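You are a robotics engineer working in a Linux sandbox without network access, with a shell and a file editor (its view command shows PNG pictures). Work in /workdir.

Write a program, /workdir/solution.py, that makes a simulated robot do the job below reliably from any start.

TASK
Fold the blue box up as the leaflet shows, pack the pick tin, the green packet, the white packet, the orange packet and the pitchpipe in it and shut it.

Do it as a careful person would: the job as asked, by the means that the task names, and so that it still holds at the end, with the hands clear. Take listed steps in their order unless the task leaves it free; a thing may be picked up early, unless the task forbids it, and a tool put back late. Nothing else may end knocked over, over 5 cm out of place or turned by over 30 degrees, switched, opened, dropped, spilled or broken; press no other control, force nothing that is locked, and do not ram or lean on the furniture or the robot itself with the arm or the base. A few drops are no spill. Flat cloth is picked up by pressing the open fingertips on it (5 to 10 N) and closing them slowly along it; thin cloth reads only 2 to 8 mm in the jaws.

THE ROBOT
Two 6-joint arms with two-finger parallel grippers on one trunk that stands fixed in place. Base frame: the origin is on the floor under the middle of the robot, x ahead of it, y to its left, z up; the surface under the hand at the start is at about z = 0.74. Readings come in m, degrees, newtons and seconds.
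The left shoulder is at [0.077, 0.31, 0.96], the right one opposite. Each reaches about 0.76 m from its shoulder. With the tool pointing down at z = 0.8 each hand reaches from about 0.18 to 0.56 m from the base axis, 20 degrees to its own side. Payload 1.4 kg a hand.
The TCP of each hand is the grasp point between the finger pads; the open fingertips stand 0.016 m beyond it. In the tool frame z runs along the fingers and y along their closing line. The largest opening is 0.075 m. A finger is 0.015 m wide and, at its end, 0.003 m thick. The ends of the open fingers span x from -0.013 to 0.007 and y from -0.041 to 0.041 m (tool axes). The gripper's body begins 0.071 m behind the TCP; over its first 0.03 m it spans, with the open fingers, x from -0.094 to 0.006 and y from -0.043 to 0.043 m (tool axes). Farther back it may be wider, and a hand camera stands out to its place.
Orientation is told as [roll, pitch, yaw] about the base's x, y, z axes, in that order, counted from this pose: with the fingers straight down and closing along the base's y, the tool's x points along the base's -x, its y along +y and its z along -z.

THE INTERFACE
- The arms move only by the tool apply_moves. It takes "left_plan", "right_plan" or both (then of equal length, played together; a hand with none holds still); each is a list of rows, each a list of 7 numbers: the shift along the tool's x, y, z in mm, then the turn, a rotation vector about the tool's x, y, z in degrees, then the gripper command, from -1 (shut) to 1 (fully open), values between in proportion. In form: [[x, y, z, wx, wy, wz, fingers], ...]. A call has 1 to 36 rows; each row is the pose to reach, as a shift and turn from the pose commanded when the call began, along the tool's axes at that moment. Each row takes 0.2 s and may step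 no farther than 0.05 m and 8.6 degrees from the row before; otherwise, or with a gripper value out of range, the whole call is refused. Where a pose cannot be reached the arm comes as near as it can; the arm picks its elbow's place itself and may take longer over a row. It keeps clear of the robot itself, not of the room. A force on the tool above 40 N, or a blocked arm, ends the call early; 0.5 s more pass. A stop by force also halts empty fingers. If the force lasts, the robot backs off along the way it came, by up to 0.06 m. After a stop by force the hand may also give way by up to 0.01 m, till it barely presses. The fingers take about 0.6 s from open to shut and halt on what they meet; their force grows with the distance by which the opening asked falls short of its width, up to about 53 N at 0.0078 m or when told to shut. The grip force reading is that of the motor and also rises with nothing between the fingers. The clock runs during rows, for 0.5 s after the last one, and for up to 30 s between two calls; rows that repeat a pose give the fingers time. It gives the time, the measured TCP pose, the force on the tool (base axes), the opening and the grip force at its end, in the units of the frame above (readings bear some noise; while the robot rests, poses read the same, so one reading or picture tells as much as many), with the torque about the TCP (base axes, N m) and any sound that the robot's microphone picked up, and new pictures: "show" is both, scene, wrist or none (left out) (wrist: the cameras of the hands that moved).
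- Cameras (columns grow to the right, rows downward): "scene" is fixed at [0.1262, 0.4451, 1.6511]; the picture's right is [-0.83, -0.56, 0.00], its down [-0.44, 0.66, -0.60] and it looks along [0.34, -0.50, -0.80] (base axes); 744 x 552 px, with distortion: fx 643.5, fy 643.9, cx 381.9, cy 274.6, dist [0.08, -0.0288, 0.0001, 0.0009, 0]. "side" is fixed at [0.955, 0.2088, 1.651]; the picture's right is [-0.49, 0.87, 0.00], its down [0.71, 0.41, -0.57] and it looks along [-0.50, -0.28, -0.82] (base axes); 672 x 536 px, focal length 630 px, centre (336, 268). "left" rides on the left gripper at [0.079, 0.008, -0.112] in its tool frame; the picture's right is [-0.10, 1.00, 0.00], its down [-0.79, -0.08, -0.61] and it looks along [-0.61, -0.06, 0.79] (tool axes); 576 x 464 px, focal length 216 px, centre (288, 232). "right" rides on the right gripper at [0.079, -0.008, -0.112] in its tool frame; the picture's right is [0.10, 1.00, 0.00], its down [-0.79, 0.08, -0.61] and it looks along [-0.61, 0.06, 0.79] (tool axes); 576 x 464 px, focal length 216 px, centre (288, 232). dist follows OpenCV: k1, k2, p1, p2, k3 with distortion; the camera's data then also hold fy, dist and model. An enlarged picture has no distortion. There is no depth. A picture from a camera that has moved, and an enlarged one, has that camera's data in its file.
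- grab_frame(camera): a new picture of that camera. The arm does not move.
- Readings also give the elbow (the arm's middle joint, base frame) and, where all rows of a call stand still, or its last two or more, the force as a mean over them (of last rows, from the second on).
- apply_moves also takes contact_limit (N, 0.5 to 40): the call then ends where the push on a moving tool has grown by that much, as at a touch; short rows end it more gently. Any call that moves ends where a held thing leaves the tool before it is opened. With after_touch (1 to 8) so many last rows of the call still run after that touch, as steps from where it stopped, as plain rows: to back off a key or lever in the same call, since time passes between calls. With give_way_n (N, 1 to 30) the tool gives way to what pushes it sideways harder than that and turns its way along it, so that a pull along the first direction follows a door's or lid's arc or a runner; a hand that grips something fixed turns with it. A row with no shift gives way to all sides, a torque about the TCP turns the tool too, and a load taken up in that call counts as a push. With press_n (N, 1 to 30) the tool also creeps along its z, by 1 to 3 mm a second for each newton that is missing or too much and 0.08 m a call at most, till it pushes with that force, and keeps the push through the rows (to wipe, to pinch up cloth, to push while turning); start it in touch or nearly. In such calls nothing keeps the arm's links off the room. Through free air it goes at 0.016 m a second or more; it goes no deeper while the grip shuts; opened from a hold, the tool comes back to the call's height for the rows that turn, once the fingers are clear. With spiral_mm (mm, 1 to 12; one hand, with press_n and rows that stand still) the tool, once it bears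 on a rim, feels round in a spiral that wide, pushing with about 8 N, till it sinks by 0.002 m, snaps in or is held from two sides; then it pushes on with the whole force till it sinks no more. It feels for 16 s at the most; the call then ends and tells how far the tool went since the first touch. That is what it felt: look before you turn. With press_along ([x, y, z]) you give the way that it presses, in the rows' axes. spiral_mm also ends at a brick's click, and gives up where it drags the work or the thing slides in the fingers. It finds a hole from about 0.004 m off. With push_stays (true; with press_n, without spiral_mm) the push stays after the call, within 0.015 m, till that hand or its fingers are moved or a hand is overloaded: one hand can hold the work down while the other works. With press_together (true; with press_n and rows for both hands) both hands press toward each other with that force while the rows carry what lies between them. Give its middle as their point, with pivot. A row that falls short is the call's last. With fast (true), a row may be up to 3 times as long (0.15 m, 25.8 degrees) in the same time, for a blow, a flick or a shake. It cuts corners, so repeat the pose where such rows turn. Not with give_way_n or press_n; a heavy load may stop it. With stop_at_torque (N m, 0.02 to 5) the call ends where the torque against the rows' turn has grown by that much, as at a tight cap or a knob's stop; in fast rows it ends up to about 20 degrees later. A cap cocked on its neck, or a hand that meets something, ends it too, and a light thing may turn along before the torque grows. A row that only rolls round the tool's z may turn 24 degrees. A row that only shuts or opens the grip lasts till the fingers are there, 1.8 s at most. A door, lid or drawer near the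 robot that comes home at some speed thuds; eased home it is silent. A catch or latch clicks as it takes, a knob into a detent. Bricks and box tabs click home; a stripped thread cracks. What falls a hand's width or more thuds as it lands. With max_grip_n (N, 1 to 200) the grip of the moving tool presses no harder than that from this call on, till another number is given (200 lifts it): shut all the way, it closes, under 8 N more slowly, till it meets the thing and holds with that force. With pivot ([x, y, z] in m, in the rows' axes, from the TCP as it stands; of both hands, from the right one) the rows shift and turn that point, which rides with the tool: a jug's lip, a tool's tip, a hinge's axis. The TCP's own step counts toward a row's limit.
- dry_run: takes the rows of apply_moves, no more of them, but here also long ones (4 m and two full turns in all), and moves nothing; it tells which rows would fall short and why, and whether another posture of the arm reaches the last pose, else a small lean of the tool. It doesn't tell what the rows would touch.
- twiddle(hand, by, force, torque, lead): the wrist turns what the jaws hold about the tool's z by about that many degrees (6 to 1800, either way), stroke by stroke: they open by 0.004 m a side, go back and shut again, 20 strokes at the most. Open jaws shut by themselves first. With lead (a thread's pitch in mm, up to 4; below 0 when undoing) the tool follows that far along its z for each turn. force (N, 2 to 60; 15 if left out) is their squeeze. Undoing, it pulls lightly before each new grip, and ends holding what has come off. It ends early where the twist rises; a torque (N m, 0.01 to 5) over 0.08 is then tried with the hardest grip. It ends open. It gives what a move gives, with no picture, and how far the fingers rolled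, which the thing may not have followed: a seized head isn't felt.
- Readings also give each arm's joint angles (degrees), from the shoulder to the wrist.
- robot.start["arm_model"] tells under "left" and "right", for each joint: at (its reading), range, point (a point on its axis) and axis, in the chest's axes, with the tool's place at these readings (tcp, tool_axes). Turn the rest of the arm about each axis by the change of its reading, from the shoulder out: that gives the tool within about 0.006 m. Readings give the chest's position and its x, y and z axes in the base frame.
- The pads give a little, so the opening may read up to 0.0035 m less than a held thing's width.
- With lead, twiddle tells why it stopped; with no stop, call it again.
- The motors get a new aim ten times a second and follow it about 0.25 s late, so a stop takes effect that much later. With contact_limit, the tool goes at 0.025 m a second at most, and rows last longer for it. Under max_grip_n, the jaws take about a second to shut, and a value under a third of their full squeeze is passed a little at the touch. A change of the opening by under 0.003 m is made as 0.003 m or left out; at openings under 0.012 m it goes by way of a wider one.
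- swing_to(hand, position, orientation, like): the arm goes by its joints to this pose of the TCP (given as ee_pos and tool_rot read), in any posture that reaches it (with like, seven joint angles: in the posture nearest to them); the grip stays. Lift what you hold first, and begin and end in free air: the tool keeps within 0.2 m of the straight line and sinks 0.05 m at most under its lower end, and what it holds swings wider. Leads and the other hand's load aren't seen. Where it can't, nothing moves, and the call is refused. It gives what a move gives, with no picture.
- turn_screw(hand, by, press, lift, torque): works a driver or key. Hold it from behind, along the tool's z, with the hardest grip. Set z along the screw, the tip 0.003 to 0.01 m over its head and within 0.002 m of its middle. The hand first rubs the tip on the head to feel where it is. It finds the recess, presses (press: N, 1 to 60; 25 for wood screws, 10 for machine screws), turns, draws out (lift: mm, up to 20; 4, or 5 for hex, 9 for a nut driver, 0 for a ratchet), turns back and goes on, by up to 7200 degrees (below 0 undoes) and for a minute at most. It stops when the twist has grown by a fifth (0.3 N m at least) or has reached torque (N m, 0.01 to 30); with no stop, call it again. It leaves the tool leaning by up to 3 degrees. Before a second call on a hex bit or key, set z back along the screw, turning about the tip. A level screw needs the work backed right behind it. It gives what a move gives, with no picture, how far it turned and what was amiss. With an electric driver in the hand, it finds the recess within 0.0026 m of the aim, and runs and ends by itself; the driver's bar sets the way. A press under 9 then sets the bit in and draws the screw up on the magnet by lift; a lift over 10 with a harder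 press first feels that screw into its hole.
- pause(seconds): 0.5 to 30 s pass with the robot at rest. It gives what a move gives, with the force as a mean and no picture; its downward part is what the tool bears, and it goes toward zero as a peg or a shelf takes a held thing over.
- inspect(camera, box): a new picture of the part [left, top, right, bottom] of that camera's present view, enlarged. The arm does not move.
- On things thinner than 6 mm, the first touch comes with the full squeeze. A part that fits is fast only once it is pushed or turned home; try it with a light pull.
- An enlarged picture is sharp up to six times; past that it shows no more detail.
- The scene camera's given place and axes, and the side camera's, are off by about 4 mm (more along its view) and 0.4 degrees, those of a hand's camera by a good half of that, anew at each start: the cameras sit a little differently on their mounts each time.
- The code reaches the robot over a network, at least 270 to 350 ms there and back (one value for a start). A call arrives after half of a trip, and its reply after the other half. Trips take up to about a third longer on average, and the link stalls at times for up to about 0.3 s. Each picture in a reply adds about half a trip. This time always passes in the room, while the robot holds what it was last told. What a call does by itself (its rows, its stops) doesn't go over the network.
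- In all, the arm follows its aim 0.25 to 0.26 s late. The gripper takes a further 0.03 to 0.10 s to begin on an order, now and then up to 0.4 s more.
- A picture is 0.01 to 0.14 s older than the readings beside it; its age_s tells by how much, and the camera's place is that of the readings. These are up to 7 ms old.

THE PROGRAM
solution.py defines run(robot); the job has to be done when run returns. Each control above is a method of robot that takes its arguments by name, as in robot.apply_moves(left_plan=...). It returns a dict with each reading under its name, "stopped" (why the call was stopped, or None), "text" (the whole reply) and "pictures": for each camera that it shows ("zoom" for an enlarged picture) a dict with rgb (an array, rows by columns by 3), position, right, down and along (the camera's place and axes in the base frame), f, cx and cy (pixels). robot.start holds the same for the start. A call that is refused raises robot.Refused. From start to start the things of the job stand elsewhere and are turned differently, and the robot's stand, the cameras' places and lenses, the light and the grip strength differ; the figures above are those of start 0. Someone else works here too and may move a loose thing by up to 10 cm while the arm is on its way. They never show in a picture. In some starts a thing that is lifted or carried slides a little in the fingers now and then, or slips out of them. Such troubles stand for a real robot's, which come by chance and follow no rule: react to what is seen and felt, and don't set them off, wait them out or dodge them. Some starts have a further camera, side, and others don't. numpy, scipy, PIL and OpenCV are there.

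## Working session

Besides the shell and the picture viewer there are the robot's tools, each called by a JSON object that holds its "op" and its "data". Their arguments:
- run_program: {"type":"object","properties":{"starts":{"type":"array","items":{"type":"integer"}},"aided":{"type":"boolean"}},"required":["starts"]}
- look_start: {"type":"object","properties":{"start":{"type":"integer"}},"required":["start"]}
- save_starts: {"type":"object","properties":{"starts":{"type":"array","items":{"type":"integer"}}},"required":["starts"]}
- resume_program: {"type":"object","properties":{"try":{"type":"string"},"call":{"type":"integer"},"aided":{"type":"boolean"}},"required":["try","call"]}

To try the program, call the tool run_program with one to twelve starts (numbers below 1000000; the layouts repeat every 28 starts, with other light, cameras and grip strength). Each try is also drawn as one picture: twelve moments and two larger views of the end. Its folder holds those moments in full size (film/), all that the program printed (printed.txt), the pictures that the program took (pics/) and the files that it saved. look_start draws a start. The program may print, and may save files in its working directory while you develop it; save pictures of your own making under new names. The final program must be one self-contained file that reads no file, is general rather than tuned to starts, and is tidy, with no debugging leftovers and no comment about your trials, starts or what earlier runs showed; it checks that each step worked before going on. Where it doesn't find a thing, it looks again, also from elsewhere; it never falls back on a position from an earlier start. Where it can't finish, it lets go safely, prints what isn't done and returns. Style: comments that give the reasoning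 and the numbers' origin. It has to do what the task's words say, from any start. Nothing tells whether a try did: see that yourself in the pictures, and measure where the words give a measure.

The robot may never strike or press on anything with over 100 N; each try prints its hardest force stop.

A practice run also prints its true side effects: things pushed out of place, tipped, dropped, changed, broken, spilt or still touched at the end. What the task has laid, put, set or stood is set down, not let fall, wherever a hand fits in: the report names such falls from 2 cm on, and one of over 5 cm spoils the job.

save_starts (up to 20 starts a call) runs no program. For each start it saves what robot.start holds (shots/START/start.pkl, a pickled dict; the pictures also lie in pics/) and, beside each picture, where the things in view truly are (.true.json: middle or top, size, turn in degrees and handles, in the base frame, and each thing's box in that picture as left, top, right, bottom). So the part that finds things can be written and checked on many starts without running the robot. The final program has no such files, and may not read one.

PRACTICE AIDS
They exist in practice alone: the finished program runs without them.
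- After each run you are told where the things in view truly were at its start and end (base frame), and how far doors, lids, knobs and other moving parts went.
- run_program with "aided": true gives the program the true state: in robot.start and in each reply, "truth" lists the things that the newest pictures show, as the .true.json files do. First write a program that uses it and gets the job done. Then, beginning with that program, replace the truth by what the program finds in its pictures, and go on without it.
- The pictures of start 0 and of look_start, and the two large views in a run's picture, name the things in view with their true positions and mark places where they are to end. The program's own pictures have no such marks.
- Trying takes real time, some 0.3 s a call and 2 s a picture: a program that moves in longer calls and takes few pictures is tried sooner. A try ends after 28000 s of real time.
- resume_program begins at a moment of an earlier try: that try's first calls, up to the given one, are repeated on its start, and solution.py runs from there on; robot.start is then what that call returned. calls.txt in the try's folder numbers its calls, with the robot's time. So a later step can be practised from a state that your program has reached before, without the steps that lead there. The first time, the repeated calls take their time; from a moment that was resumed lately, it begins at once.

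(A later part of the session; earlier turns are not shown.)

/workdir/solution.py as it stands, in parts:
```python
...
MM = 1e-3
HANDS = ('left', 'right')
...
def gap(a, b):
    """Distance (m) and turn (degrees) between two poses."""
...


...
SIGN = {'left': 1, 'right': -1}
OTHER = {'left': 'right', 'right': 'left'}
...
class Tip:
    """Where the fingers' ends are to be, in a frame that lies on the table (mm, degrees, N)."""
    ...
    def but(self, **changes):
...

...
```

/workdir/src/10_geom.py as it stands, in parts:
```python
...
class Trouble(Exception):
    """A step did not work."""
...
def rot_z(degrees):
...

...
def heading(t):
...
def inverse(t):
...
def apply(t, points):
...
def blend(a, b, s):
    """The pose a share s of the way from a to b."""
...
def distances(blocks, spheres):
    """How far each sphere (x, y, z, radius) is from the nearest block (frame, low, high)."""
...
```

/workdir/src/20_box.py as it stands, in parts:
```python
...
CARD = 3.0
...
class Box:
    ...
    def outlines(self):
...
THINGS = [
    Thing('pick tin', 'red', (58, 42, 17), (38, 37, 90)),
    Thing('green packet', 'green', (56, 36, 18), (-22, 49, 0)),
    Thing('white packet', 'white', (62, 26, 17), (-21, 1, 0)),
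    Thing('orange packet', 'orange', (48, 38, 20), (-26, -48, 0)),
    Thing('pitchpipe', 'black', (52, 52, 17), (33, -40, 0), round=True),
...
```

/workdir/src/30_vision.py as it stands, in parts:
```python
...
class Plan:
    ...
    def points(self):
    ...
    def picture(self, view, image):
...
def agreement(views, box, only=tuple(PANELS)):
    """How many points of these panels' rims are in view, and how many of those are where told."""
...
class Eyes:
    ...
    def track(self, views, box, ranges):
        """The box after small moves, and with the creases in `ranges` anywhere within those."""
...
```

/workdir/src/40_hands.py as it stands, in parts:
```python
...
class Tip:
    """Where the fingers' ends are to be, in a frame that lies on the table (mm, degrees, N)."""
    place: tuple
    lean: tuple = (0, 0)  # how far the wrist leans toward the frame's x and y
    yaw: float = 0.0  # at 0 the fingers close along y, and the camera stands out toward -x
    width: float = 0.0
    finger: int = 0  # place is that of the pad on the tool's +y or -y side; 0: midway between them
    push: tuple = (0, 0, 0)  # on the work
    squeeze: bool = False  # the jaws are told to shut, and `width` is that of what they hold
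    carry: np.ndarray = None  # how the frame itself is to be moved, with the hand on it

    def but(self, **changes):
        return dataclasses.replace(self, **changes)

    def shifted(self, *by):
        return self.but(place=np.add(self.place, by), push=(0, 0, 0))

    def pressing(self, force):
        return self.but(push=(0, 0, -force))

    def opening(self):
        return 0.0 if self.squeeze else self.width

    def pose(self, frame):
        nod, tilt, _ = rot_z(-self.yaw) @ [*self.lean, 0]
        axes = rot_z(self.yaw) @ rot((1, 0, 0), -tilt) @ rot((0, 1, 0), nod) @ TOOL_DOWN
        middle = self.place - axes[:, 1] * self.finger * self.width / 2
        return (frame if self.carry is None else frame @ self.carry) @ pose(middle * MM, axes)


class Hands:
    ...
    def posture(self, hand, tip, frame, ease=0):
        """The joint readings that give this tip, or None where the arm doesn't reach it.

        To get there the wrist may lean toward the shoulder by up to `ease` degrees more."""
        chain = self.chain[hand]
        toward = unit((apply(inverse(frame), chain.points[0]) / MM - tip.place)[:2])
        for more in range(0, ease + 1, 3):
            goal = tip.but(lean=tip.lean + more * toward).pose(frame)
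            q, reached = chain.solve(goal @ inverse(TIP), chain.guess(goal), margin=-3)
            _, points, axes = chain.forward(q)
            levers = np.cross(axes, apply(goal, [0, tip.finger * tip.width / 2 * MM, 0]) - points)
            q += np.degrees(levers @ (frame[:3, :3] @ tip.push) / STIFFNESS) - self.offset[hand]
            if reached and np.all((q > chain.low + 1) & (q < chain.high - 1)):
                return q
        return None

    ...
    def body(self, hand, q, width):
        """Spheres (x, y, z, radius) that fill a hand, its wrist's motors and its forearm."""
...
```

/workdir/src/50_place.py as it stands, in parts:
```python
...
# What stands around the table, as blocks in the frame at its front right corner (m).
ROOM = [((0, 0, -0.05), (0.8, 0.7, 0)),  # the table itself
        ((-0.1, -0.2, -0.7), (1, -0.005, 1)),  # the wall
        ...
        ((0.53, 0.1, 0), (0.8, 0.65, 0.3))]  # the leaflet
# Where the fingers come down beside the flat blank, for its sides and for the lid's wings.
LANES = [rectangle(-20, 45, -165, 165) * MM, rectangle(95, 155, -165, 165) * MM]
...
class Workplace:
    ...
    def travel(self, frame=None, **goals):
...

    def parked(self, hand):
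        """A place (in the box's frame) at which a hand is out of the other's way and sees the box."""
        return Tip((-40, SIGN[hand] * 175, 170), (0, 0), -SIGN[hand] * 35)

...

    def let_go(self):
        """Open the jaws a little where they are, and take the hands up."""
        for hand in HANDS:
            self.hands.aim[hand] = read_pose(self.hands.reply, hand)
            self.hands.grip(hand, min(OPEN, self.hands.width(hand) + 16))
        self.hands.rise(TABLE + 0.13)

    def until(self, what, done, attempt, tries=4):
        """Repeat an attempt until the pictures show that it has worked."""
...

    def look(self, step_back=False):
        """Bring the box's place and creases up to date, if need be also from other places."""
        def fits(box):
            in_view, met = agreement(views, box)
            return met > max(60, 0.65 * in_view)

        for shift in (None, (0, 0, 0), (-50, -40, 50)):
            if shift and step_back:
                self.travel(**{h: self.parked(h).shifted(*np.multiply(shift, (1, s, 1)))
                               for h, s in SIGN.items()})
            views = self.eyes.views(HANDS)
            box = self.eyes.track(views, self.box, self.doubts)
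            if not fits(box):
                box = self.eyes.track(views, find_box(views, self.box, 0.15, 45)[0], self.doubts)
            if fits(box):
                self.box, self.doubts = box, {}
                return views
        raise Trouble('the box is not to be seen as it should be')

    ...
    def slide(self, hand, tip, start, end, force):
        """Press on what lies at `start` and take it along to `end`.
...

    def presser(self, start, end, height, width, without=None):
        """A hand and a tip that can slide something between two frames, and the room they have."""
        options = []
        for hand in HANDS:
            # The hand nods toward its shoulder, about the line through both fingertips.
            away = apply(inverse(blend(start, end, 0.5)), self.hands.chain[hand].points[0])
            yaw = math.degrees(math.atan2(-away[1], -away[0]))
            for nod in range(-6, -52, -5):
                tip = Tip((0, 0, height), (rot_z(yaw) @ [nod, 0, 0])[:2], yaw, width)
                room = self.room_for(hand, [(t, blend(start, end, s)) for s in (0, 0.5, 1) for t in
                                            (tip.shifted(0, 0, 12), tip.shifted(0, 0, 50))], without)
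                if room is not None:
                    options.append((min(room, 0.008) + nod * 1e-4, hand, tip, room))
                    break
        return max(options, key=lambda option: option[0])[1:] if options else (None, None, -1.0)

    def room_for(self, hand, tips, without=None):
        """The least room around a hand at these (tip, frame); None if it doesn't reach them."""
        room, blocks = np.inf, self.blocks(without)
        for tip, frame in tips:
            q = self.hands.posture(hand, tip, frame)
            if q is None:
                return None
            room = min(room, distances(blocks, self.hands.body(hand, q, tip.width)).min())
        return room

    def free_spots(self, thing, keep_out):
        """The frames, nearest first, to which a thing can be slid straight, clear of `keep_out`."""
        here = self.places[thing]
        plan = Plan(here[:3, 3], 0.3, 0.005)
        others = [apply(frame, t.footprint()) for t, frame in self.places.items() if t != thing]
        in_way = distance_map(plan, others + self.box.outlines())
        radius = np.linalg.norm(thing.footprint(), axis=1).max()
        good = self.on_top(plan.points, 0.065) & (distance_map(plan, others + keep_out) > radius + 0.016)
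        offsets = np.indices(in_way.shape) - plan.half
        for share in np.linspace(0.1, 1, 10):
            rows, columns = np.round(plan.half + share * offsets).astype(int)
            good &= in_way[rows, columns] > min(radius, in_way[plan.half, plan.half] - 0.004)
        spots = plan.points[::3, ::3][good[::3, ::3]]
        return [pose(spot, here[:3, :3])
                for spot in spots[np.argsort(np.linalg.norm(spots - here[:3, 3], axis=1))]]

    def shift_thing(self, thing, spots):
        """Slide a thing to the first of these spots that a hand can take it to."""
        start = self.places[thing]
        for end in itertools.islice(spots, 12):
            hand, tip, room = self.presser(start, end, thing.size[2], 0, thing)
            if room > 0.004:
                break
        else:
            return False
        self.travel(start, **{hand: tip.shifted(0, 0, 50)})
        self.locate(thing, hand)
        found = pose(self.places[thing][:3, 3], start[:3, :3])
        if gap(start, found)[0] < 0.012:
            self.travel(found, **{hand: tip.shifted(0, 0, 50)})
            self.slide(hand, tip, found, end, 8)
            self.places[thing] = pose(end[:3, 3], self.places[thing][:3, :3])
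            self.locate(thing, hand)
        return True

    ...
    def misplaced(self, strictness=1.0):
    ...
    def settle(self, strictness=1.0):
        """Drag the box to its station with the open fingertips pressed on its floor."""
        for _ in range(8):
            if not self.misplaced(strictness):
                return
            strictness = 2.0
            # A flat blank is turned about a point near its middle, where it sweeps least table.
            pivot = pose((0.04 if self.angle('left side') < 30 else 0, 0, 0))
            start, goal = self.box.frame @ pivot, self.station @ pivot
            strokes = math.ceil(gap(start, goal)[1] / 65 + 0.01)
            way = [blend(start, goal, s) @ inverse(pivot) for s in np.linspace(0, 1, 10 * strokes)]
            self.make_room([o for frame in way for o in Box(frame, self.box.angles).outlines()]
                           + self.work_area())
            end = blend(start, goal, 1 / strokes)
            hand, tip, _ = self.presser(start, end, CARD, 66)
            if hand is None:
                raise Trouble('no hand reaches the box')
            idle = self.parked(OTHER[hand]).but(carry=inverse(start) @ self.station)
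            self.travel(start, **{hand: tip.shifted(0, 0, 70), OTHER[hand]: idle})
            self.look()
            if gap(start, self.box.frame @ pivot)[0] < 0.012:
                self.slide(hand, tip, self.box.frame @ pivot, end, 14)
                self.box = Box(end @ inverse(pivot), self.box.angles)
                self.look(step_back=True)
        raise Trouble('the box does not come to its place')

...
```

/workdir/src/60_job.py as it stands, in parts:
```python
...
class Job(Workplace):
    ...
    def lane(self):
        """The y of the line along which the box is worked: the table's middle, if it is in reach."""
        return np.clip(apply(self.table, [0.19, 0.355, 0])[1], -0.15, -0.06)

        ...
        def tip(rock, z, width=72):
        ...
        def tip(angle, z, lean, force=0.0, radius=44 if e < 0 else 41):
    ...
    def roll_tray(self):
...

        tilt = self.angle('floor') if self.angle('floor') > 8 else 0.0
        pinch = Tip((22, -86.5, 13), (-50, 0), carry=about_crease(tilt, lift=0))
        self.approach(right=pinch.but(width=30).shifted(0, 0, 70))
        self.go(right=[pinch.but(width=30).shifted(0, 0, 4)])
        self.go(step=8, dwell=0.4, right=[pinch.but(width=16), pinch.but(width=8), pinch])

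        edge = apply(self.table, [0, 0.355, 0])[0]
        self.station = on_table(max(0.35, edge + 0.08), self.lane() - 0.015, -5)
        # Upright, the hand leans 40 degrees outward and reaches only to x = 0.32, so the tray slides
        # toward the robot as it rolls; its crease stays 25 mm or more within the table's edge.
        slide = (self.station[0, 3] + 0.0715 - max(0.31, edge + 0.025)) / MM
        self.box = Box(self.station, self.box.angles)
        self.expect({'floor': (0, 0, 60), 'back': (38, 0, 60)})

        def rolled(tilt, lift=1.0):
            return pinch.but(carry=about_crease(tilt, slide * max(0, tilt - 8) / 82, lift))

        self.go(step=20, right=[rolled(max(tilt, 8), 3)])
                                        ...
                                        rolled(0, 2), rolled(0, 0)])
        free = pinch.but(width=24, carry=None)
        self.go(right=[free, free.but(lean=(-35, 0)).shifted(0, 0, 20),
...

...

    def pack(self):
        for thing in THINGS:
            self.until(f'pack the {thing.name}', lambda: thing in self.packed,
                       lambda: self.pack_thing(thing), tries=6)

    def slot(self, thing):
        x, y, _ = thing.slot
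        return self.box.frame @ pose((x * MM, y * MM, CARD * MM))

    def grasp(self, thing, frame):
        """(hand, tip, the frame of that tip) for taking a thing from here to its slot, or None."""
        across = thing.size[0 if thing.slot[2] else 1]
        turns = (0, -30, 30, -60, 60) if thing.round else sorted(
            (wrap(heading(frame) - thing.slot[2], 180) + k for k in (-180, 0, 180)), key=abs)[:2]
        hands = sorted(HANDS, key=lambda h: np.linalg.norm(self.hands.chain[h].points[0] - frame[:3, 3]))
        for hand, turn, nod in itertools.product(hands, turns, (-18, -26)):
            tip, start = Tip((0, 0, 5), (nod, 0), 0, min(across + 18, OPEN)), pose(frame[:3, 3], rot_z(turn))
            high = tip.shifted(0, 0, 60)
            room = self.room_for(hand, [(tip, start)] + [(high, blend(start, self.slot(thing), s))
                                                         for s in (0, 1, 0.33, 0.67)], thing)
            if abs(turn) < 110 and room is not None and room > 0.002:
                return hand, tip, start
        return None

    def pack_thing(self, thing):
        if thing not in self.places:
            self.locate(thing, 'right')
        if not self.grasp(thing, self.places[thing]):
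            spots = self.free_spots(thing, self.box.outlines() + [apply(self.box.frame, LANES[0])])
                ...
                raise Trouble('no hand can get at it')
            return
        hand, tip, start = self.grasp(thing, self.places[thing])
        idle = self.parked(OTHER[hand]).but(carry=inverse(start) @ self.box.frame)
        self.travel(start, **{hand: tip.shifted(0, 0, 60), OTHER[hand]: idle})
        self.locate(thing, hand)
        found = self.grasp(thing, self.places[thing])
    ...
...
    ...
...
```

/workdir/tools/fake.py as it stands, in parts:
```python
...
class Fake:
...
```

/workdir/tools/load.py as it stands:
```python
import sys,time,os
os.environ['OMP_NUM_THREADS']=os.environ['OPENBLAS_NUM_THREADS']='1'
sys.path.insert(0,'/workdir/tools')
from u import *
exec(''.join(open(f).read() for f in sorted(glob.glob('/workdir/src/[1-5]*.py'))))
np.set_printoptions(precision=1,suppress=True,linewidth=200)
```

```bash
        def straddle(lid, flap, nod, force=0, width=None, y=-15, out=22):
            poses = panel_poses({'back': 90, 'lid': lid, 'flap': flap})
            place = apply(poses['flap'], np.array([251.5 + out, y, -1]) * MM) / MM
            tip = Tip(place, (nod, -18), 90, 0, 1, force * poses['flap'][:3, 2])
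            across, normal = -tip.pose(np.eye(4))[:3, 1], poses['lid'][:3, 2]
            on_lid = apply(poses['lid'], np.array([200, y, -1]) * MM) / MM
            return tip.but(width=width or (on_lid - place) @ normal / (across @ normal))

        def rear(lid, nod):
            return Tip(on_panel('lid', {'back': 90, 'lid': lid}, 229.5, -15, 1), (nod, -18), 90, width, -1)

        flap = self.angle('flap')
        way = [hook(self.angle('back') + 2, 0, flap + 2, -24), hook(30, 8, flap + 6, -24),
               hook(50, 18, flap + 8, -24), hook(70, 25, 62, -24), hook(85, 30, 64, -26),
               hook(90, 42, 66, -30), hook(90, 52, 68, -32)]
        holder = Tip((-68, 55, 51), (-33, 40), -80)
        self.approach(left=holder.shifted(0, 0, 30), right=way[0].shifted(8, 0, 50))
        self.go(step=8, left=[holder, holder.pressing(10)],
                right=[way[0].shifted(12, 0, 20), way[0].shifted(8, 0, 0)])
        self.expect({'back': (90, 0, 95), 'lid': (55, 0, 95), 'flap': (58, 40, 80)})
        self.go(step=15, right=way)
        self.go(step=15, left=[holder, holder.shifted(-8, 8, 15), holder.shifted(-10, 70, 35)])
        self.go(step=8, right=[hook(90, 59, 70, -34)])
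        self.look()

        anchor = Tip((87, 0, 0), (-9, 30), 0, 55, 1)
        self.go(left=[Tip((0, 150, 90), (-15, 35), -40, 30), Tip((105, 110, 80), (-6, 30), 0, 50),
                      anchor.shifted(15, 30, 60), anchor.shifted(10, 0, 20)])
        self.go(step=6, left=[anchor.shifted(1, 0, 8), anchor, anchor.pressing(15)])
        width = straddle(65, 106, -33).width
        self.go(step=6, right=[straddle(58, 70, -33, 0, width, -25, 18)])
        self.go(step=6, right=[straddle(lid, flap, -33, force, width) for lid, flap, force in
                               ((61, 85, 1), (64, 98, 2), (65, 106, 3), (65, 106, 6), (65, 106, 9))])
        self.expect({'lid': (67, 50, 80), 'flap': (90, 60, 115)})
        self.look()
        self.go(step=6, right=[straddle(lid, 106, 32 - lid, 9) for lid in (70, 75, 79)])
        self.expect({'lid': (76, 50, 90), 'flap': (104, 60, 115)})
        self.look()
        self.go(step=15, left=[anchor.shifted(3, 0, 5), anchor.shifted(10, 10, 20),
                               anchor.shifted(15, 60, 60), Tip((100, 130, 90), (-10, 20), 0, 50)])
        self.go(step=6, right=[rear(80, -25), rear(81, -8)])
        self.go(step=6, dwell=DWELL, right=[rear(86, 0), rear(90, 0).pressing(8)])
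        self.expect({'back': (88, 0, 95), 'lid': (92, 0, 95), 'flap': (88, 40, 100)})
        self.go(step=15, right=[rear(90, 0).shifted(0, 0, 10), rear(90, 0).shifted(0, -30, 80)])

    def clear_off(self):
        self.travel(**{h: self.parked(h) for h in HANDS})

    def steps(self):
        return [self.survey, self.lay_out, self.raise_sides, self.turn_ears, self.build_front,
                self.crease_back, self.fold_flap, self.fold_wings, self.pack, self.shut, self.clear_off]


def run(robot):
    job = Job(robot)
    for step in job.steps():
        try:
            step()
        except Trouble as trouble:
            print(f'Not done: {trouble}.')
            job.let_go()
            return
    print('The box is folded, packed and shut.')
E
python3 - <<'E'
import re
p='/workdir/src/30_vision.py'; s=open(p).read()
s=s.replace('''        self.mount = {name: np.zeros(6) for name in (*self.fixed, *HANDS)}  # mm and degrees

''','''        self.forget()

    def forget(self):
        self.mount = {name: np.zeros(6) for name in (*self.fixed, *HANDS)}  # mm and degrees
        self.hands.offset = {hand: np.zeros(6) for hand in HANDS}

    def views(self, hands):
        return [self.view(camera) for camera in (*self.fixed, *hands)]

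''')
open(p,'w').write(s)
p='/workdir/src/20_box.py'; s=open(p).read()
a=s.index('# Two rows that leave')
s=s[:a]+'''# The slots make two rows. They leave 7 mm or more between the things and to where the flap, the
# wings and the ears come to stand, and 17 mm for the fingers.
THINGS = [
    Thing('pick tin', 'red', (58, 42, 17), (38, 37, 90)),
    Thing('green packet', 'green', (56, 36, 18), (-22, 49, 0)),
    Thing('white packet', 'white', (62, 26, 17), (-21, 1, 0)),
    Thing('orange packet', 'orange', (48, 38, 20), (-26, -48, 0)),
    Thing('pitchpipe', 'black', (52, 52, 17), (33, -40, 0), round=True),
]
'''
open(p,'w').write(s)
E
cat > tools/fake.py <<'E'
"""kinematic stand-in: runs the whole job with perfect sight; reports reach and clearance"""
exec(open('/workdir/tools/load.py').read().replace('[1-5]','[1-6]'))
OX={2:.05,3:.05,23:.05,26:.05,1:-.05,9:-.05,14:-.05,17:-.05,27:-.05}
OY={**{i:-.05 for i in(1,2,9,11,14,15,25,26)},**{i:-.1 for i in (7,8,13,27)}}
def table(i): i%=28; return on_table(.24+OX.get(i,0),-.435+OY.get(i,0)) if i!=20 else on_table(.55,-.14,44.5)
class Fake:
    class Refused(Exception): pass
    def __init__(s,i):
        s.st=pickle.load(open(f'/workdir/shots/{i}/start.pkl','rb')); s.ch={h:Chain(s.st,h) for h in HANDS}
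        s.T={h:read_pose(s.st,h) for h in HANDS}; s.q={h:np.array(s.st[h+'_joint angles'])[Chain.USED] for h in HANDS}; s.w={h:75 for h in HANDS}
        s.t=0; s.job=None; s.held={}; s.start=s.reply(); s.m={}; s.calls=0
    def reply(s):
        r=dict(s.st); r.update(stopped=None,text='click click',clock=s.t)
        for h in HANDS:
            r[h+'_ee_pos']=s.T[h][:3,3]; r[h+'_tool_rot']=Rotation.from_matrix(s.T[h][:3,:3]@TOOL_DOWN).as_euler('xyz',degrees=True)
            q=np.zeros(7); q[Chain.USED]=s.q[h]; r[h+'_joint angles']=q; r[h+'_grip_width']=max(s.w[h],s.held.get(h,0))*MM
        return r
    def note(s,k,v):
        f=sys._getframe(); names=[]
        while f: names.append(f.f_code.co_name); f=f.f_back
        names=[n for n in names if n not in('note','check','apply_moves','play','go','<lambda>','until','attempt','<module>','main','hold','approach','grip')]
        key=(names[1] if names[0]=='travel' and names[1]!='travel' else names[2]+'*' if names[0]=='travel' else names[0],k)
        s.m[key]=min(s.m.get(key,999),v)
    def check(s):
        J=s.job
        if J is None or J.table is None: return
        B={h:J.hands.body(h,s.q[h],s.w[h]) for h in HANDS}; A=np.vstack(list(B.values())); l,r=B.values()
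        s.note('hands',(cdist(l[:,:3],r[:,:3])-l[:,3:]-r[:,3]).min()*1000)
        s.note('beam',distances([BEAM],A).min()*1000+10)
        for n,b in zip(('wall','bench','brush','leaflet'),ROOM[1:]): s.note(n,distances([(J.table,*b)],A).min()*1000)
        s.note('table',distances([(J.table,*ROOM[0])],A[A[:,3]>0.0115]).min()*1000+5)
    def apply_moves(s,**kw):
        T0=dict(s.T); n=len(kw.get('left_plan') or kw['right_plan']); s.calls+=1
        for k in range(n):
            ch=False
            for h in HANDS:
                if h+'_plan' in kw:
                    r=kw[h+'_plan'][k]; T=T0[h]@pose(np.array(r[:3])*MM,rot_vec(r[3:6])); g=gap(T,s.T[h])
                    assert g[0]<0.05 and g[1]<8.6,g
                    s.T[h]=T; s.w[h]=(r[6]+1)*37.5; q0=s.q[h]; s.q[h],ok=s.ch[h].solve(T,s.q[h],0)
                    if not ok: s.note('joint '+h,-1)
                    if 'max_grip_n' in kw: s.held[h]={15:66,200:0}.get(kw['max_grip_n'],getattr(s,'across',0))
                    ch|=g[0]>1e-5 or g[1]>1e-3
            if ch: s.check()
        s.t+=n*.2+.9
        return s.reply()
class FakeJob(Job):
    def look(s,step_back=False): s.doubts={}; s.nlooks=getattr(s,'nlooks',0)+1
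    def locate(s,thing,hand): s.hands.robot.across=thing.size[0 if thing.slot[2] else 1]
    def shift_thing(s,thing,spots):
        a=s.places[thing]; ok=super().shift_thing(thing,spots); s.log.append(f'{thing.name[:5]}:{gap(a,s.places[thing])[0]*1000:.0f}' if ok else thing.name[:5]+':NO'); return ok
    def survey(s):
        s.hands.rise(1.04); s.hands.travel(np.eye(4), {'left': Tip((270, 430, 1020))}, [BEAM]); t=truth(s.i); s.log=[]
        s.table=table(s.i); b=t['blue box']; s.box=Box(on_table(*b['centre'][:2],b['yaw']+90),{})
        s.eyes.views=lambda h:[]; s.eyes.view=lambda h:None; s.tour()
        s.places={th:on_table(*t[th.name]['centre'][:2],t[th.name]['yaw']) for th in THINGS}
_np=Hands.needed_posture
def np2(s,hand,tip,frame,ease):
    if ease==12 and s.posture(hand,tip,frame) is None: s.robot.note('ease '+hand,-next((e for e in (3,6,9,12) if s.posture(hand,tip,frame,e) is not None),99))
    return _np(s,hand,tip,frame,ease)
Hands.needed_posture=np2
def main(i,lim=dict(hands=15,beam=10,wall=15,bench=15,brush=15,leaflet=10,table=10)):
    f=Fake(i); J=FakeJob(f); J.i=i; f.job=J; t0=time.time()
    for st in J.steps():
        try: st()
        except Trouble as e: print('  FAIL',st.__name__,e); break
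    print(i,OX.get(i,0),OY.get(i,0),f'{f.t:.0f}s {f.calls} calls {J.nlooks} looks cpu {time.time()-t0:.0f}',' '.join(J.log),'|',' '.join(f'{a}/{k}:{v:.0f}' for (a,k),v in f.m.items() if v<lim.get(k,0)))
if __name__=='__main__':
    for i in eval(sys.argv[1]): main(i)
E
python3 tools/fake.py '[0]'
```

```text
Could not pack the pick tin (no hand can get at it); looking again.
Could not pack the pick tin (no hand can get at it); looking again.
Could not pack the pick tin (no hand can get at it); looking again.
Could not pack the pick tin (no hand can get at it); looking again.
Could not pack the pick tin (no hand can get at it); looking again.
Could not pack the pick tin (no hand can get at it); looking again.
  FAIL pack could not pack the pick tin
0 0 0 357s 144 calls 38 looks cpu 31 pick :NO pick :NO pick :NO pick :NO pick :NO pick :NO | tour*/hands:12 prise*/hands:-33 prise/hands:-37 roll_front/hands:15 roll_inner_wall/hands:4 roll_tray*/hands:14 sweep_wing/table:7
```

```bash
cd /workdir && python3 - <<'E'
p='/workdir/src/50_place.py'; s=open(p).read()
a=s.index('    def parked(self, hand):'); b=s.index('    def let_go(self):')
s=s[:a]+'''    def travel_alone(self, frame=None, **goals):
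        """Travel, and park a hand that has no goal where it is out of the way and of the picture."""
        frame = self.box.frame if frame is None else frame
        self.travel(frame, **{h: goals.get(h) or PARKED[h].but(carry=inverse(frame)) for h in HANDS})

    def approach(self, **goals):
        """Bring the hands over their work, and see that the box is still there."""
        before = self.box.frame
        self.travel_alone(**goals)
        self.look(goals)
        if self.misplaced():
            raise Trouble('the box has been moved')
        if gap(before, self.box.frame)[0] > 0.008:
            self.travel(**goals)

'''+s[b:]
s=s.replace('''((0, 0, -0.05), (0.8, 0.7, 0)),  # the table itself''','''((0, 0, -0.05), (0.8, 0.7, -0.005)),  # the table itself, which the tips may come close to''')
s=s.replace('''# Where the fingers come down''','''PARKED = {'left': Tip((270, 420, 1020), yaw=-35), 'right': Tip((260, -270, 1000), yaw=25)}
# Where the fingers come down''')
s=s.replace("{'left': Tip((270, 430, 1020))}","{'left': PARKED['left']}")
a=s.index('    def look(self, step_back=False):'); b=s.index('            box = self.eyes.track(views, self.box, self.doubts)')
s=s[:a]+'''    def look(self, hands=HANDS, step_back=False):
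        """Bring the box's place and creases up to date, if need be also from other places."""
        def fits(box):
            in_view, met = agreement(views, box)
            return met > max(60, 0.65 * in_view)

        for x, y, z in ((0, 0, 0), (-60, 170, 170), (-110, 120, 220)):
            if z and step_back:
                self.travel(**{h: Tip((x, s * y, z), yaw=-s * 35) for h, s in SIGN.items()})
            views = self.eyes.views(HANDS if z else [h for h in hands if self.hands.tip(h)[2, 3] < 0.98])
'''+s[b:]
s=s.replace('''            idle = self.parked(OTHER[hand]).but(carry=inverse(start) @ self.station)
            self.travel(start, **{hand: tip.shifted(0, 0, 70), OTHER[hand]: idle})
''','''            self.travel_alone(start, **{hand: tip.shifted(0, 0, 70)})
''')
s=s.replace('''        self.travel(start, **{hand: tip.shifted(0, 0, 50)})
        self.locate''','''        self.travel_alone(start, **{hand: tip.shifted(0, 0, 50)})
        self.locate''')
s=s.replace("self.look(goals)","self.look()").replace("def look(self, hands=HANDS, step_back=False)","def look(self, step_back=False)").replace("HANDS if z else [h for h in hands if self.hands.tip(h)[2, 3] < 0.98]","[h for h in HANDS if z or self.hands.tip(h)[2, 3] < 0.98]")
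open(p,'w').write(s)
p='/workdir/src/60_job.py'; s=open(p).read()
s=s.replace('''        idle = self.parked(OTHER[hand]).but(carry=inverse(start) @ self.box.frame)
        self.travel(start, **{hand: tip.shifted(0, 0, 60), OTHER[hand]: idle})
''','''        self.travel_alone(start, **{hand: tip.shifted(0, 0, 60)})
''')
s=s.replace('''    def clear_off(self):
        self.travel(**{h: self.parked(h) for h in HANDS})

''','').replace('self.clear_off]','self.travel_alone]')
open(p,'w').write(s)
E
sed -i "s/'hold','approach','grip'/'hold','approach','grip','travel_alone'/; s/Tip((270, 430, 1020))/PARKED['left']/" tools/fake.py
(python3 tools/fake.py '[0,1,2]' & python3 tools/fake.py '[3,7,27]'; wait) | grep -v "^Could not" | cut -c1-600
```

```text
  FAIL pack could not pack the white packet
0 0 0 424s 168 calls 41 looks cpu 10 green:15 white:NO white:NO white:NO white:NO white:NO white:NO | tour*/hands:12 roll_front/hands:15 roll_inner_wall/hands:4 roll_tray*/hands:14 pack_thing/bench:7 np2/ease left:-3Traceback (most recent call last):
  File "/workdir/tools/fake.py", line 69, in <module>
    for i in eval(sys.argv[1]): main(i)
                                ~~~~^^^
  File "/workdir/tools/fake.py", line 65, in main
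    try: st()
         ~~^^
  File "<string>", line 988, in travel_alone
  File "<string>", line 983, in travel
  File "<string>", line 886, in travel
  File "<string>", line 931, in play
  File "/workdir/tools/fake.py", line 44, in apply_moves
    if ch: s.check()
           ~~~~~~~^^
  File "/workdir/tools/fake.py", line 28, in check
    s.note('hands',(cdist(l[:,:3],r[:,:3])-l[:,3:]-r[:,3]).min()*1000)
    ~~~~~~^^^^^^^^^^^^^^^^^^^^^^^^^^^^^^^^^^^^^^^^^^^^^^^^^^^^^^^^^^^^
  File "/workdir/tools/fake.py", line 22, in note
    key=(names[1] if names[0]=='travel' and names[1]!='travel' else names[2]+'*' if names[0]=='travel' else names[0],k)
                                                                    ~~~~~^^^
IndexError: list index out of range
Traceback (most recent call last):
  File "/workdir/tools/fake.py", line 69, in <module>
    for i in eval(sys.argv[1]): main(i)
                                ~~~~^^^
  File "/workdir/tools/fake.py", line 65, in main
    try: st()
         ~~^^
  File "<string>", line 988, in travel_alone
  File "<string>", line 983, in travel
  File "<string>", line 886, in travel
  File "<string>", line 931, in play
  File "/workdir/tools/fake.py", line 44, in apply_moves
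    if ch: s.check()
           ~~~~~~~^^
  File "/workdir/tools/fake.py", line 28, in check
    s.note('hands',(cdist(l[:,:3],r[:,:3])-l[:,3:]-r[:,3]).min()*1000)
    ~~~~~~^^^^^^^^^^^^^^^^^^^^^^^^^^^^^^^^^^^^^^^^^^^^^^^^^^^^^^^^^^^^
  File "/workdir/tools/fake.py", line 22, in note
    key=(names[1] if names[0]=='travel' and names[1]!='travel' else names[2]+'*' if names[0]=='travel' else names[0],k)
                                                                    ~~~~~^^^
IndexError: list index out of range
```

```bash
cd /workdir && python3 - <<'E'
p='/workdir/src/50_place.py'; s=open(p).read()
a=s.index('    def presser(self'); b=s.index('    def room_for(self')
s=s[:a]+'''    def presser(self, start, end, height, width, without=None):
        """A hand and a tip that can slide something between two frames, or None.

        The hand nods toward its shoulder as far as its reach asks. Open jaws have to stay level;
        shut ones may also tilt away from what stands near."""
        for nod, tilt, hand in itertools.product(range(-6, -52, -8), [0] if width else [0, -18, 18], HANDS):
            shoulder = apply(inverse(blend(start, end, 0.5)), self.hands.chain[hand].points[0])
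            yaw = math.degrees(math.atan2(-shoulder[1], -shoulder[0]))
            tip = Tip((0, 0, height), (rot_z(yaw) @ [nod, tilt, 0])[:2], yaw, width)
            if self.has_room(hand, [(tip.shifted(0, 0, z), blend(start, end, s))
                                    for z in (50, 8) for s in (0, 1, 0.5)], 0.004, without):
                return hand, tip
        return None

    def has_room(self, hand, tips, margin, without=None):
        """Whether a hand reaches all these (tip, frame), with this much room around it."""
        blocks = self.blocks(without)
        for tip, frame in tips:
            q = self.hands.posture(hand, tip, frame)
            if q is None or distances(blocks, self.hands.body(hand, q, tip.width)).min() < margin:
                return False
        return True

'''+s[s.index('    def free_spots(self'):]
s=s.replace('''            hand, tip, room = self.presser(start, end, thing.size[2], 0, thing)
            if room > 0.004:
                break
        else:
            return False
''','''            if found := self.presser(start, end, thing.size[2], 0, thing):
                break
        else:
            return False
        hand, tip = found
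''')
s=s.replace('''        found = pose(self.places[thing][:3, 3], start[:3, :3])
        if gap(start, found)[0] < 0.012:
            self.travel(found, **{hand: tip.shifted(0, 0, 50)})
            self.slide(hand, tip, found, end, 8)
''','''        seen = pose(self.places[thing][:3, 3], start[:3, :3])
        if gap(start, seen)[0] < 0.012:
            self.slide(hand, tip, seen, end, 8)
''')
s=s.replace('''            hand, tip, _ = self.presser(start, end, CARD, 66)
            if hand is None:
                raise Trouble('no hand reaches the box')
''','''            if not (found := self.presser(start, end, CARD + 2, 66)):
                raise Trouble('no hand reaches the box')
            hand, tip = found
''')
s=s.replace("self.presser(start, end, CARD + 2, 66)","self.presser(start, end, CARD, 66)").replace("for z in (50, 8) for s","for z in (50, 10) for s")
open(p,'w').write(s)
p='/workdir/src/60_job.py'; s=open(p).read()
s=s.replace('''            high = tip.shifted(0, 0, 60)
            room = self.room_for(hand, [(tip, start)] + [(high, blend(start, self.slot(thing), s))
                                                         for s in (0, 1, 0.33, 0.67)], thing)
            if abs(turn) < 110 and room is not None and room > 0.002:
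''','''            way = [(tip.shifted(0, 0, 60), blend(start, self.slot(thing), s)) for s in (0, 1, 0.33, 0.67)]
            if abs(turn) < 110 and self.has_room(hand, [(tip, start)] + way, 0.004, thing):
''')
open(p,'w').write(s)
E
sed -i "s/key=(names\[1\].*/names+=['end','end']; key=(names[1]+'*' if names[0]=='travel' and names[1]!='travel' else names[2]+'*' if names[0]=='travel' else names[0],k)/; s/'note','check'/'note','np2','check'/" tools/fake.py
(python3 tools/fake.py '[0,1,2]' > /tmp/a & python3 tools/fake.py '[3,7,27]' >/tmp/b; wait); cat /tmp/a /tmp/b | grep -v "^Could not" | cut -c1-600
```

```text
0 0 0 509s 196 calls 44 looks cpu 5 green:15 white:21 | tour*/hands:12 roll_front/hands:15 roll_inner_wall/hands:4 roll_tray*/hands:14 pack_thing*/brush:12 pack_thing/bench:7 pack_thing/brush:8 slide/ease left:-3
1 -0.05 -0.05 511s 196 calls 43 looks cpu 5 white:42 pick :54 | tour*/hands:12 turn_ear/ease left:-3 roll_inner_wall/hands:7 sweep_wing/table:8 sweep_wing/ease left:-6 pack_thing*/brush:8 pack_thing/brush:8
2 0.05 -0.05 533s 201 calls 44 looks cpu 9 pick :101 pick :30 white:81 | tour*/hands:12 turn_ear/ease left:-3 roll_inner_wall/hands:7 sweep_wing/table:3 sweep_wing/ease left:-9 pack_thing*/brush:8 pack_thing/brush:8 close_lid/ease left:-3
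3 0.05 0 529s 206 calls 45 looks cpu 14 white:34 pick :30 white:45 pitch:91 | tour*/hands:12 slide/ease left:-3 roll_front/hands:15 roll_inner_wall/hands:4 roll_tray*/hands:14 prise/ease right:-3 sweep_wing/ease left:-3 pack_thing*/brush:7 pack_thing/brush:7
  FAIL pack could not pack the orange packet
7 0 -0.1 484s 194 calls 42 looks cpu 6 pick :45 green:90 white:30 white:45 orang:62 | tour*/hands:12 sweep_sides/ease left:-3 turn_ear/ease left:-6 roll_inner_wall/hands:8 roll_front/ease left:-3 sweep_wing/table:3 sweep_wing/ease left:-9 pack_thing/hands:3
  FAIL pack could not pack the orange packet
27 -0.05 -0.1 460s 181 calls 43 looks cpu 7 green:34 white:34 | tour*/hands:12 slide/bench:11 slide/brush:9 sweep_sides/ease left:-3 turn_ear/ease left:-6 roll_inner_wall/hands:8 roll_front/ease left:-3 sweep_wing/table:3 sweep_wing/ease left:-9 pack_thing*/brush:1 pack_thing/bench:12 pack_thing/brush:4 shift_thing*/brush:13
```

```bash
cd /workdir && grep "^Could" /tmp/b | sort | uniq -c | cut -c1-200; python3 - <<'E'
p='/workdir/src/60_job.py'; s=open(p).read()
s=s.replace('''        """The y of the line along which the box is worked: the table's middle, if it is in reach."""
        return np.clip(apply(self.table, [0.19, 0.355, 0])[1], -0.15, -0.06)''','''        """The y at which the box is worked: between the table's middle, where there is most room,
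        and 0.08 m to the right, where both hands reach best."""
        return (apply(self.table, [0.19, 0.355, 0])[1] - 0.08) / 2''').replace("self.lane() - 0.015, -5","self.lane() - 0.005, -5")
open(p,'w').write(s)
E
(python3 tools/fake.py '[0,1,2]' > /tmp/a & python3 tools/fake.py '[3,7,27]' >/tmp/b; wait); cat /tmp/a /tmp/b | uniq | cut -c1-600
```

```text
     11 Could not pack the orange packet (the left hand does not reach [0.3 0.4 1. ]); looking again.
0 0 0 507s 196 calls 44 looks cpu 5 green:15 white:15 | tour*/hands:12 roll_front/hands:15 roll_inner_wall/hands:4 roll_tray*/hands:14 pack_thing*/brush:14 pack_thing/bench:7 pack_thing/brush:13 slide/ease left:-3
Could not pack the pick tin (no hand can get at it); looking again.
  FAIL pack could not pack the pick tin
1 -0.05 -0.05 388s 149 calls 38 looks cpu 4 white:64 pick :NO pick :NO pick :NO pick :NO pick :NO pick :NO | tour*/hands:12 roll_inner_wall/hands:5 roll_tray*/hands:15
2 0.05 -0.05 554s 211 calls 44 looks cpu 9 pick :120 green:54 white:30 pick :45 white:64 | tour*/hands:12 shift_thing*/brush:11 slide/brush:5 roll_inner_wall/hands:5 roll_tray*/hands:12 sweep_wing/table:9 sweep_wing/ease left:-6 slide/ease left:-3 pack_thing/bench:12 pack_thing/brush:1
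3 0.05 0 528s 206 calls 45 looks cpu 13 white:34 pick :30 white:42 pitch:91 | tour*/hands:12 slide/ease left:-3 roll_front/hands:15 roll_inner_wall/hands:4 roll_tray*/hands:14 prise/ease right:-3 sweep_wing/ease left:-3 pack_thing*/brush:7 pack_thing/brush:7
Could not pack the orange packet (the left hand does not reach [0.3 0.4 1. ]); looking again.
  FAIL pack could not pack the orange packet
7 0 -0.1 497s 198 calls 43 looks cpu 7 pick :75 green:106 white:45 green:15 white:47 orang:62 | tour*/hands:12 shift_thing*/brush:15 slide/brush:9 settle*/brush:12 prise*/brush:15 turn_ear/ease left:-3 roll_inner_wall/hands:7 fork_flap*/brush:15 sweep_wing/table:9 sweep_wing/ease left:-6 pack_thing*/brush:4 pack_thing/bench:11 pack_thing/brush:-4
Could not pack the orange packet (the left hand does not reach [0.3 0.4 1. ]); looking again.
  FAIL pack could not pack the orange packet
27 -0.05 -0.1 457s 181 calls 43 looks cpu 6 green:34 white:34 | tour*/hands:12 slide/bench:11 slide/brush:9 turn_ear/ease left:-3 roll_inner_wall/hands:6 sweep_wing/table:9 sweep_wing/ease left:-6 pack_thing*/brush:1 pack_thing/bench:12 pack_thing/brush:4 shift_thing*/brush:13
```

```bash
cd /workdir && python3 - <<'E'
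p='/workdir/src/40_hands.py'; s=open(p).read()
s=s.replace("    carry: np.ndarray = None  # how the frame itself is to be moved, with the hand on it","    carry: np.ndarray = dataclasses.field(default_factory=pose)  # moves the frame, hand and all")
s=s.replace("return (frame if self.carry is None else frame @ self.carry) @ pose(middle * MM, axes)","return frame @ self.carry @ pose(middle * MM, axes)")
s=s.replace("apply(inverse(frame), chain.points[0])","apply(inverse(frame @ tip.carry), chain.points[0])")
open(p,'w').write(s)
p='/workdir/src/60_job.py'; s=open(p).read()
s=s.replace("carry=None","carry=pose()")
s=s.replace('''            way = [(tip.shifted(0, 0, 60), blend(start, self.slot(thing), s)) for s in (0, 1, 0.33, 0.67)]
            if abs(turn) < 110 and self.has_room(hand, [(tip, start)] + way, 0.004, thing):
''','''            way = [(tip.shifted(0, 0, 60), blend(start, self.slot(thing), k / 8)) for k in range(9)]
            if (abs(turn) < 110 and self.has_room(hand, [(tip, start)], 0.004, thing)
                    and self.has_room(hand, way, 0.011, thing)):
''')
open(p,'w').write(s)
E
cat > /tmp/t4.py <<'E'
import sys; sys.argv=['x']
exec(open('/workdir/tools/fake.py').read().replace("__name__=='__main__'","0"))
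i=1; f=Fake(i); J=FakeJob(f); J.i=i; f.job=J
for st in J.steps()[:8]: st()
th=THINGS[0]; print({t.name:(p[:2,3]*1000,round(heading(p))) for t,p in J.places.items()})
sp=J.free_spots(th,J.box.outlines()+[apply(J.box.frame,LANES[0])]); print(len(sp),[(s[:2,3]*1000,bool(J.grasp(th,s)),bool(J.presser(J.places[th],s,17,0,th))) for s in sp[:14]])
E
python3 /tmp/t4.py
```

```text
{'pick tin': (array([269.,  66.]), 121), 'green packet': (array([493., 144.]), -139), 'white packet': (array([358.,  89.]), -158), 'orange packet': (array([ 582., -375.]), -44), 'pitchpipe': (array([ 342., -407.]), 11)}
15 [(array([269.,  66.]), False, True), (array([269.,  51.]), False, True), (array([269.,  81.]), False, True), (array([269.,  36.]), False, True), (array([269.,  96.]), False, True), (array([269., 111.]), False, True), (array([269., 126.]), False, True), (array([284., 126.]), False, True), (array([269., 141.]), False, True), (array([284., 141.]), False, True), (array([299., 141.]), False, True), (array([269., 156.]), False, True), (array([284., 156.]), False, True), (array([299., 156.]), False, True)]
```

```bash
cd /workdir && python3 - <<'E'
p='/workdir/src/60_job.py'; s=open(p).read()
a=s.index('    def pack(self):'); b=s.index('    def slot(self')
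s=s[:a]+'''    def pack(self):
        self.until('pack all five things', lambda: len(self.packed) == len(THINGS), self.pack_next, tries=20)

    def pack_next(self):
        """Pack a thing that can be taken where it lies; failing that, slide one to where it can."""
        waiting = [thing for thing in THINGS if thing not in self.packed]
        for thing in waiting:
            if thing not in self.places:
                self.locate(thing, 'right')
        for thing in waiting:
            if self.grasp(thing, self.places[thing]):
                return self.pack_thing(thing)
        for thing in waiting:
            spots = self.free_spots(thing, self.box.outlines() + [apply(self.box.frame, LANES[0])])
            # It has to be a good spot even if the thing ends a little off it.
            good = (spot for spot in spots if all(self.grasp(thing, spot @ pose(0.01 * d, rot_z(10 * d[0])))
                                                  for d in np.array([(1, 1, 0), (-1, -1, 0)])))
            if self.shift_thing(thing, good):
                return
        raise Trouble('no hand can get at the rest')

'''+s[b:]
a=s.index('        if thing not in self.places:\n            self.locate(thing, \'right\')\n        if not self.grasp'); b=s.index("        hand, tip, start = self.grasp(thing, self.places[thing])")
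s=s[:a]+s[b:]
open(p,'w').write(s)
E
(python3 tools/fake.py '[0,1,2,4,5,6,8,9,10,11,12,13,14,15]' > /tmp/a & python3 tools/fake.py '[3,7,27,16,17,18,19,21,22,23,24,25,26]' >/tmp/b; wait); cat /tmp/a /tmp/b | uniq | sed -E 's#tour\*/hands:12 ##; s# roll_[a-z_]*\*?/hands:[0-9]+##g; s#sweep_wing#sw#g; s#pack_thing#pk#g; s#shift_thing#sh#g; s# [a-z_*]+/[a-z]+:1[0-5]##g' | cut -c1-260
```

```text
0 0 0 508s 196 calls 44 looks cpu 8 green:54 white:30 |
1 -0.05 -0.05 509s 196 calls 43 looks cpu 5 white:64 pick :42 |
2 0.05 -0.05 551s 211 calls 44 looks cpu 14 pick :120 green:54 white:30 pick :75 white:67 | sh*/brush:9 slide/brush:7 sw/table:9 sw/ease left:-6
4 0 0 505s 196 calls 44 looks cpu 11 pick :21 green:87 | prise/ease right:-3
5 0 0 533s 206 calls 46 looks cpu 9 pick :34 green:45 white:30 orang:60 | slide/brush:5 prise/ease right:-3 sh*/brush:5
6 0 0 529s 206 calls 44 looks cpu 9 green:45 white:30 pick :60 white:47 | prise/ease right:-3 pk/bench:8
8 0 -0.1 553s 211 calls 45 looks cpu 11 pick :120 green:60 pick :117 green:75 white:128 | slide/brush:9 turn_ear/ease left:-3 sw/table:9 sw/ease left:-6
9 -0.05 -0.05 505s 196 calls 43 looks cpu 6 white:45 orang:45 |
10 0 0 496s 191 calls 43 looks cpu 6 pick :54 | prise/ease right:-3
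11 0 -0.05 517s 196 calls 44 looks cpu 11 pick :75 orang:45 |
12 0 0 581s 226 calls 47 looks cpu 8 orang:30 pick :34 white:21 orang:75 pitch:62 green:34 | prise/ease right:-3
13 0 -0.1 514s 196 calls 43 looks cpu 9 green:15 green:81 | sh*/brush:5 slide/brush:4 turn_ear/ease left:-3 sw/table:9 sw/ease left:-6
  FAIL pack could not pack all five things
14 -0.05 -0.05 559s 247 calls 52 looks cpu 10 white:60 pick :15 green:30 white:47 white:0 white:0 white:0 white:0 white:0 white:0 white:0 white:0 white:0 white:0 white:0 white:0 white:0 | sh*/brush:8 slide/brush:7
15 0 -0.05 528s 201 calls 44 looks cpu 26 white:45 green:101 orang:106 | pk/beam:9
3 0.05 0 531s 206 calls 45 looks cpu 28 white:34 pick :47 white:47 pitch:108 | slide/ease left:-3 prise/ease right:-3 sw/ease left:-3
7 0 -0.1 565s 216 calls 45 looks cpu 11 pick :75 green:106 white:45 green:64 white:64 orang:90 | slide/brush:9 turn_ear/ease left:-3 sw/table:9 sw/ease left:-6
27 -0.05 -0.1 526s 201 calls 45 looks cpu 8 green:54 white:54 orang:30 | turn_ear/ease left:-3 sw/table:9 sw/ease left:-6
16 0 0 498s 191 calls 43 looks cpu 6 pick :21 | slide/brush:7 sh*/brush:7
17 -0.05 0 504s 196 calls 43 looks cpu 7 orang:15 pick :54 | prise/ease right:-3
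18 0 0 535s 206 calls 44 looks cpu 15 white:30 orang:45 pick :15 white:87 | pk*/brush:7 pk/brush:8
19 0 0 502s 191 calls 43 looks cpu 6 green:21 | prise/ease right:-3
21 0 0 514s 196 calls 43 looks cpu 20 green:142 white:151 | prise/ease right:-3
22 0 0 517s 196 calls 44 looks cpu 10 green:15 orang:54 | prise/ease right:-3
  FAIL pack could not pack all five things
23 0.05 0 545s 239 calls 52 looks cpu 35 pick :190 green:60 green:0 green:0 green:0 green:0 green:0 green:0 green:0 green:0 green:0 green:0 green:0 green:0 green:0 green:0 green:0 | prise/ease right:-3 sw/ease left:-3
24 0 0 513s 196 calls 43 looks cpu 14 orang:47 green:54 | tour*/hands:9 prise/ease right:-3 pk/bench:6
  FAIL pack could not pack all five things
25 0 -0.05 562s 248 calls 52 looks cpu 31 white:34 green:15 green:75 green:0 green:0 green:0 green:0 green:0 green:0 green:0 green:0 green:0 green:0 green:0 green:0 green:0 green:0 green:0 green:0 | pk/bench:7
26 0.05 -0.05 530s 206 calls 45 looks cpu 37 green:30 pick :30 green:45 white:120 | sh*/brush:9 slide/brush:7 sw/table:9 sw/ease left:-6
```

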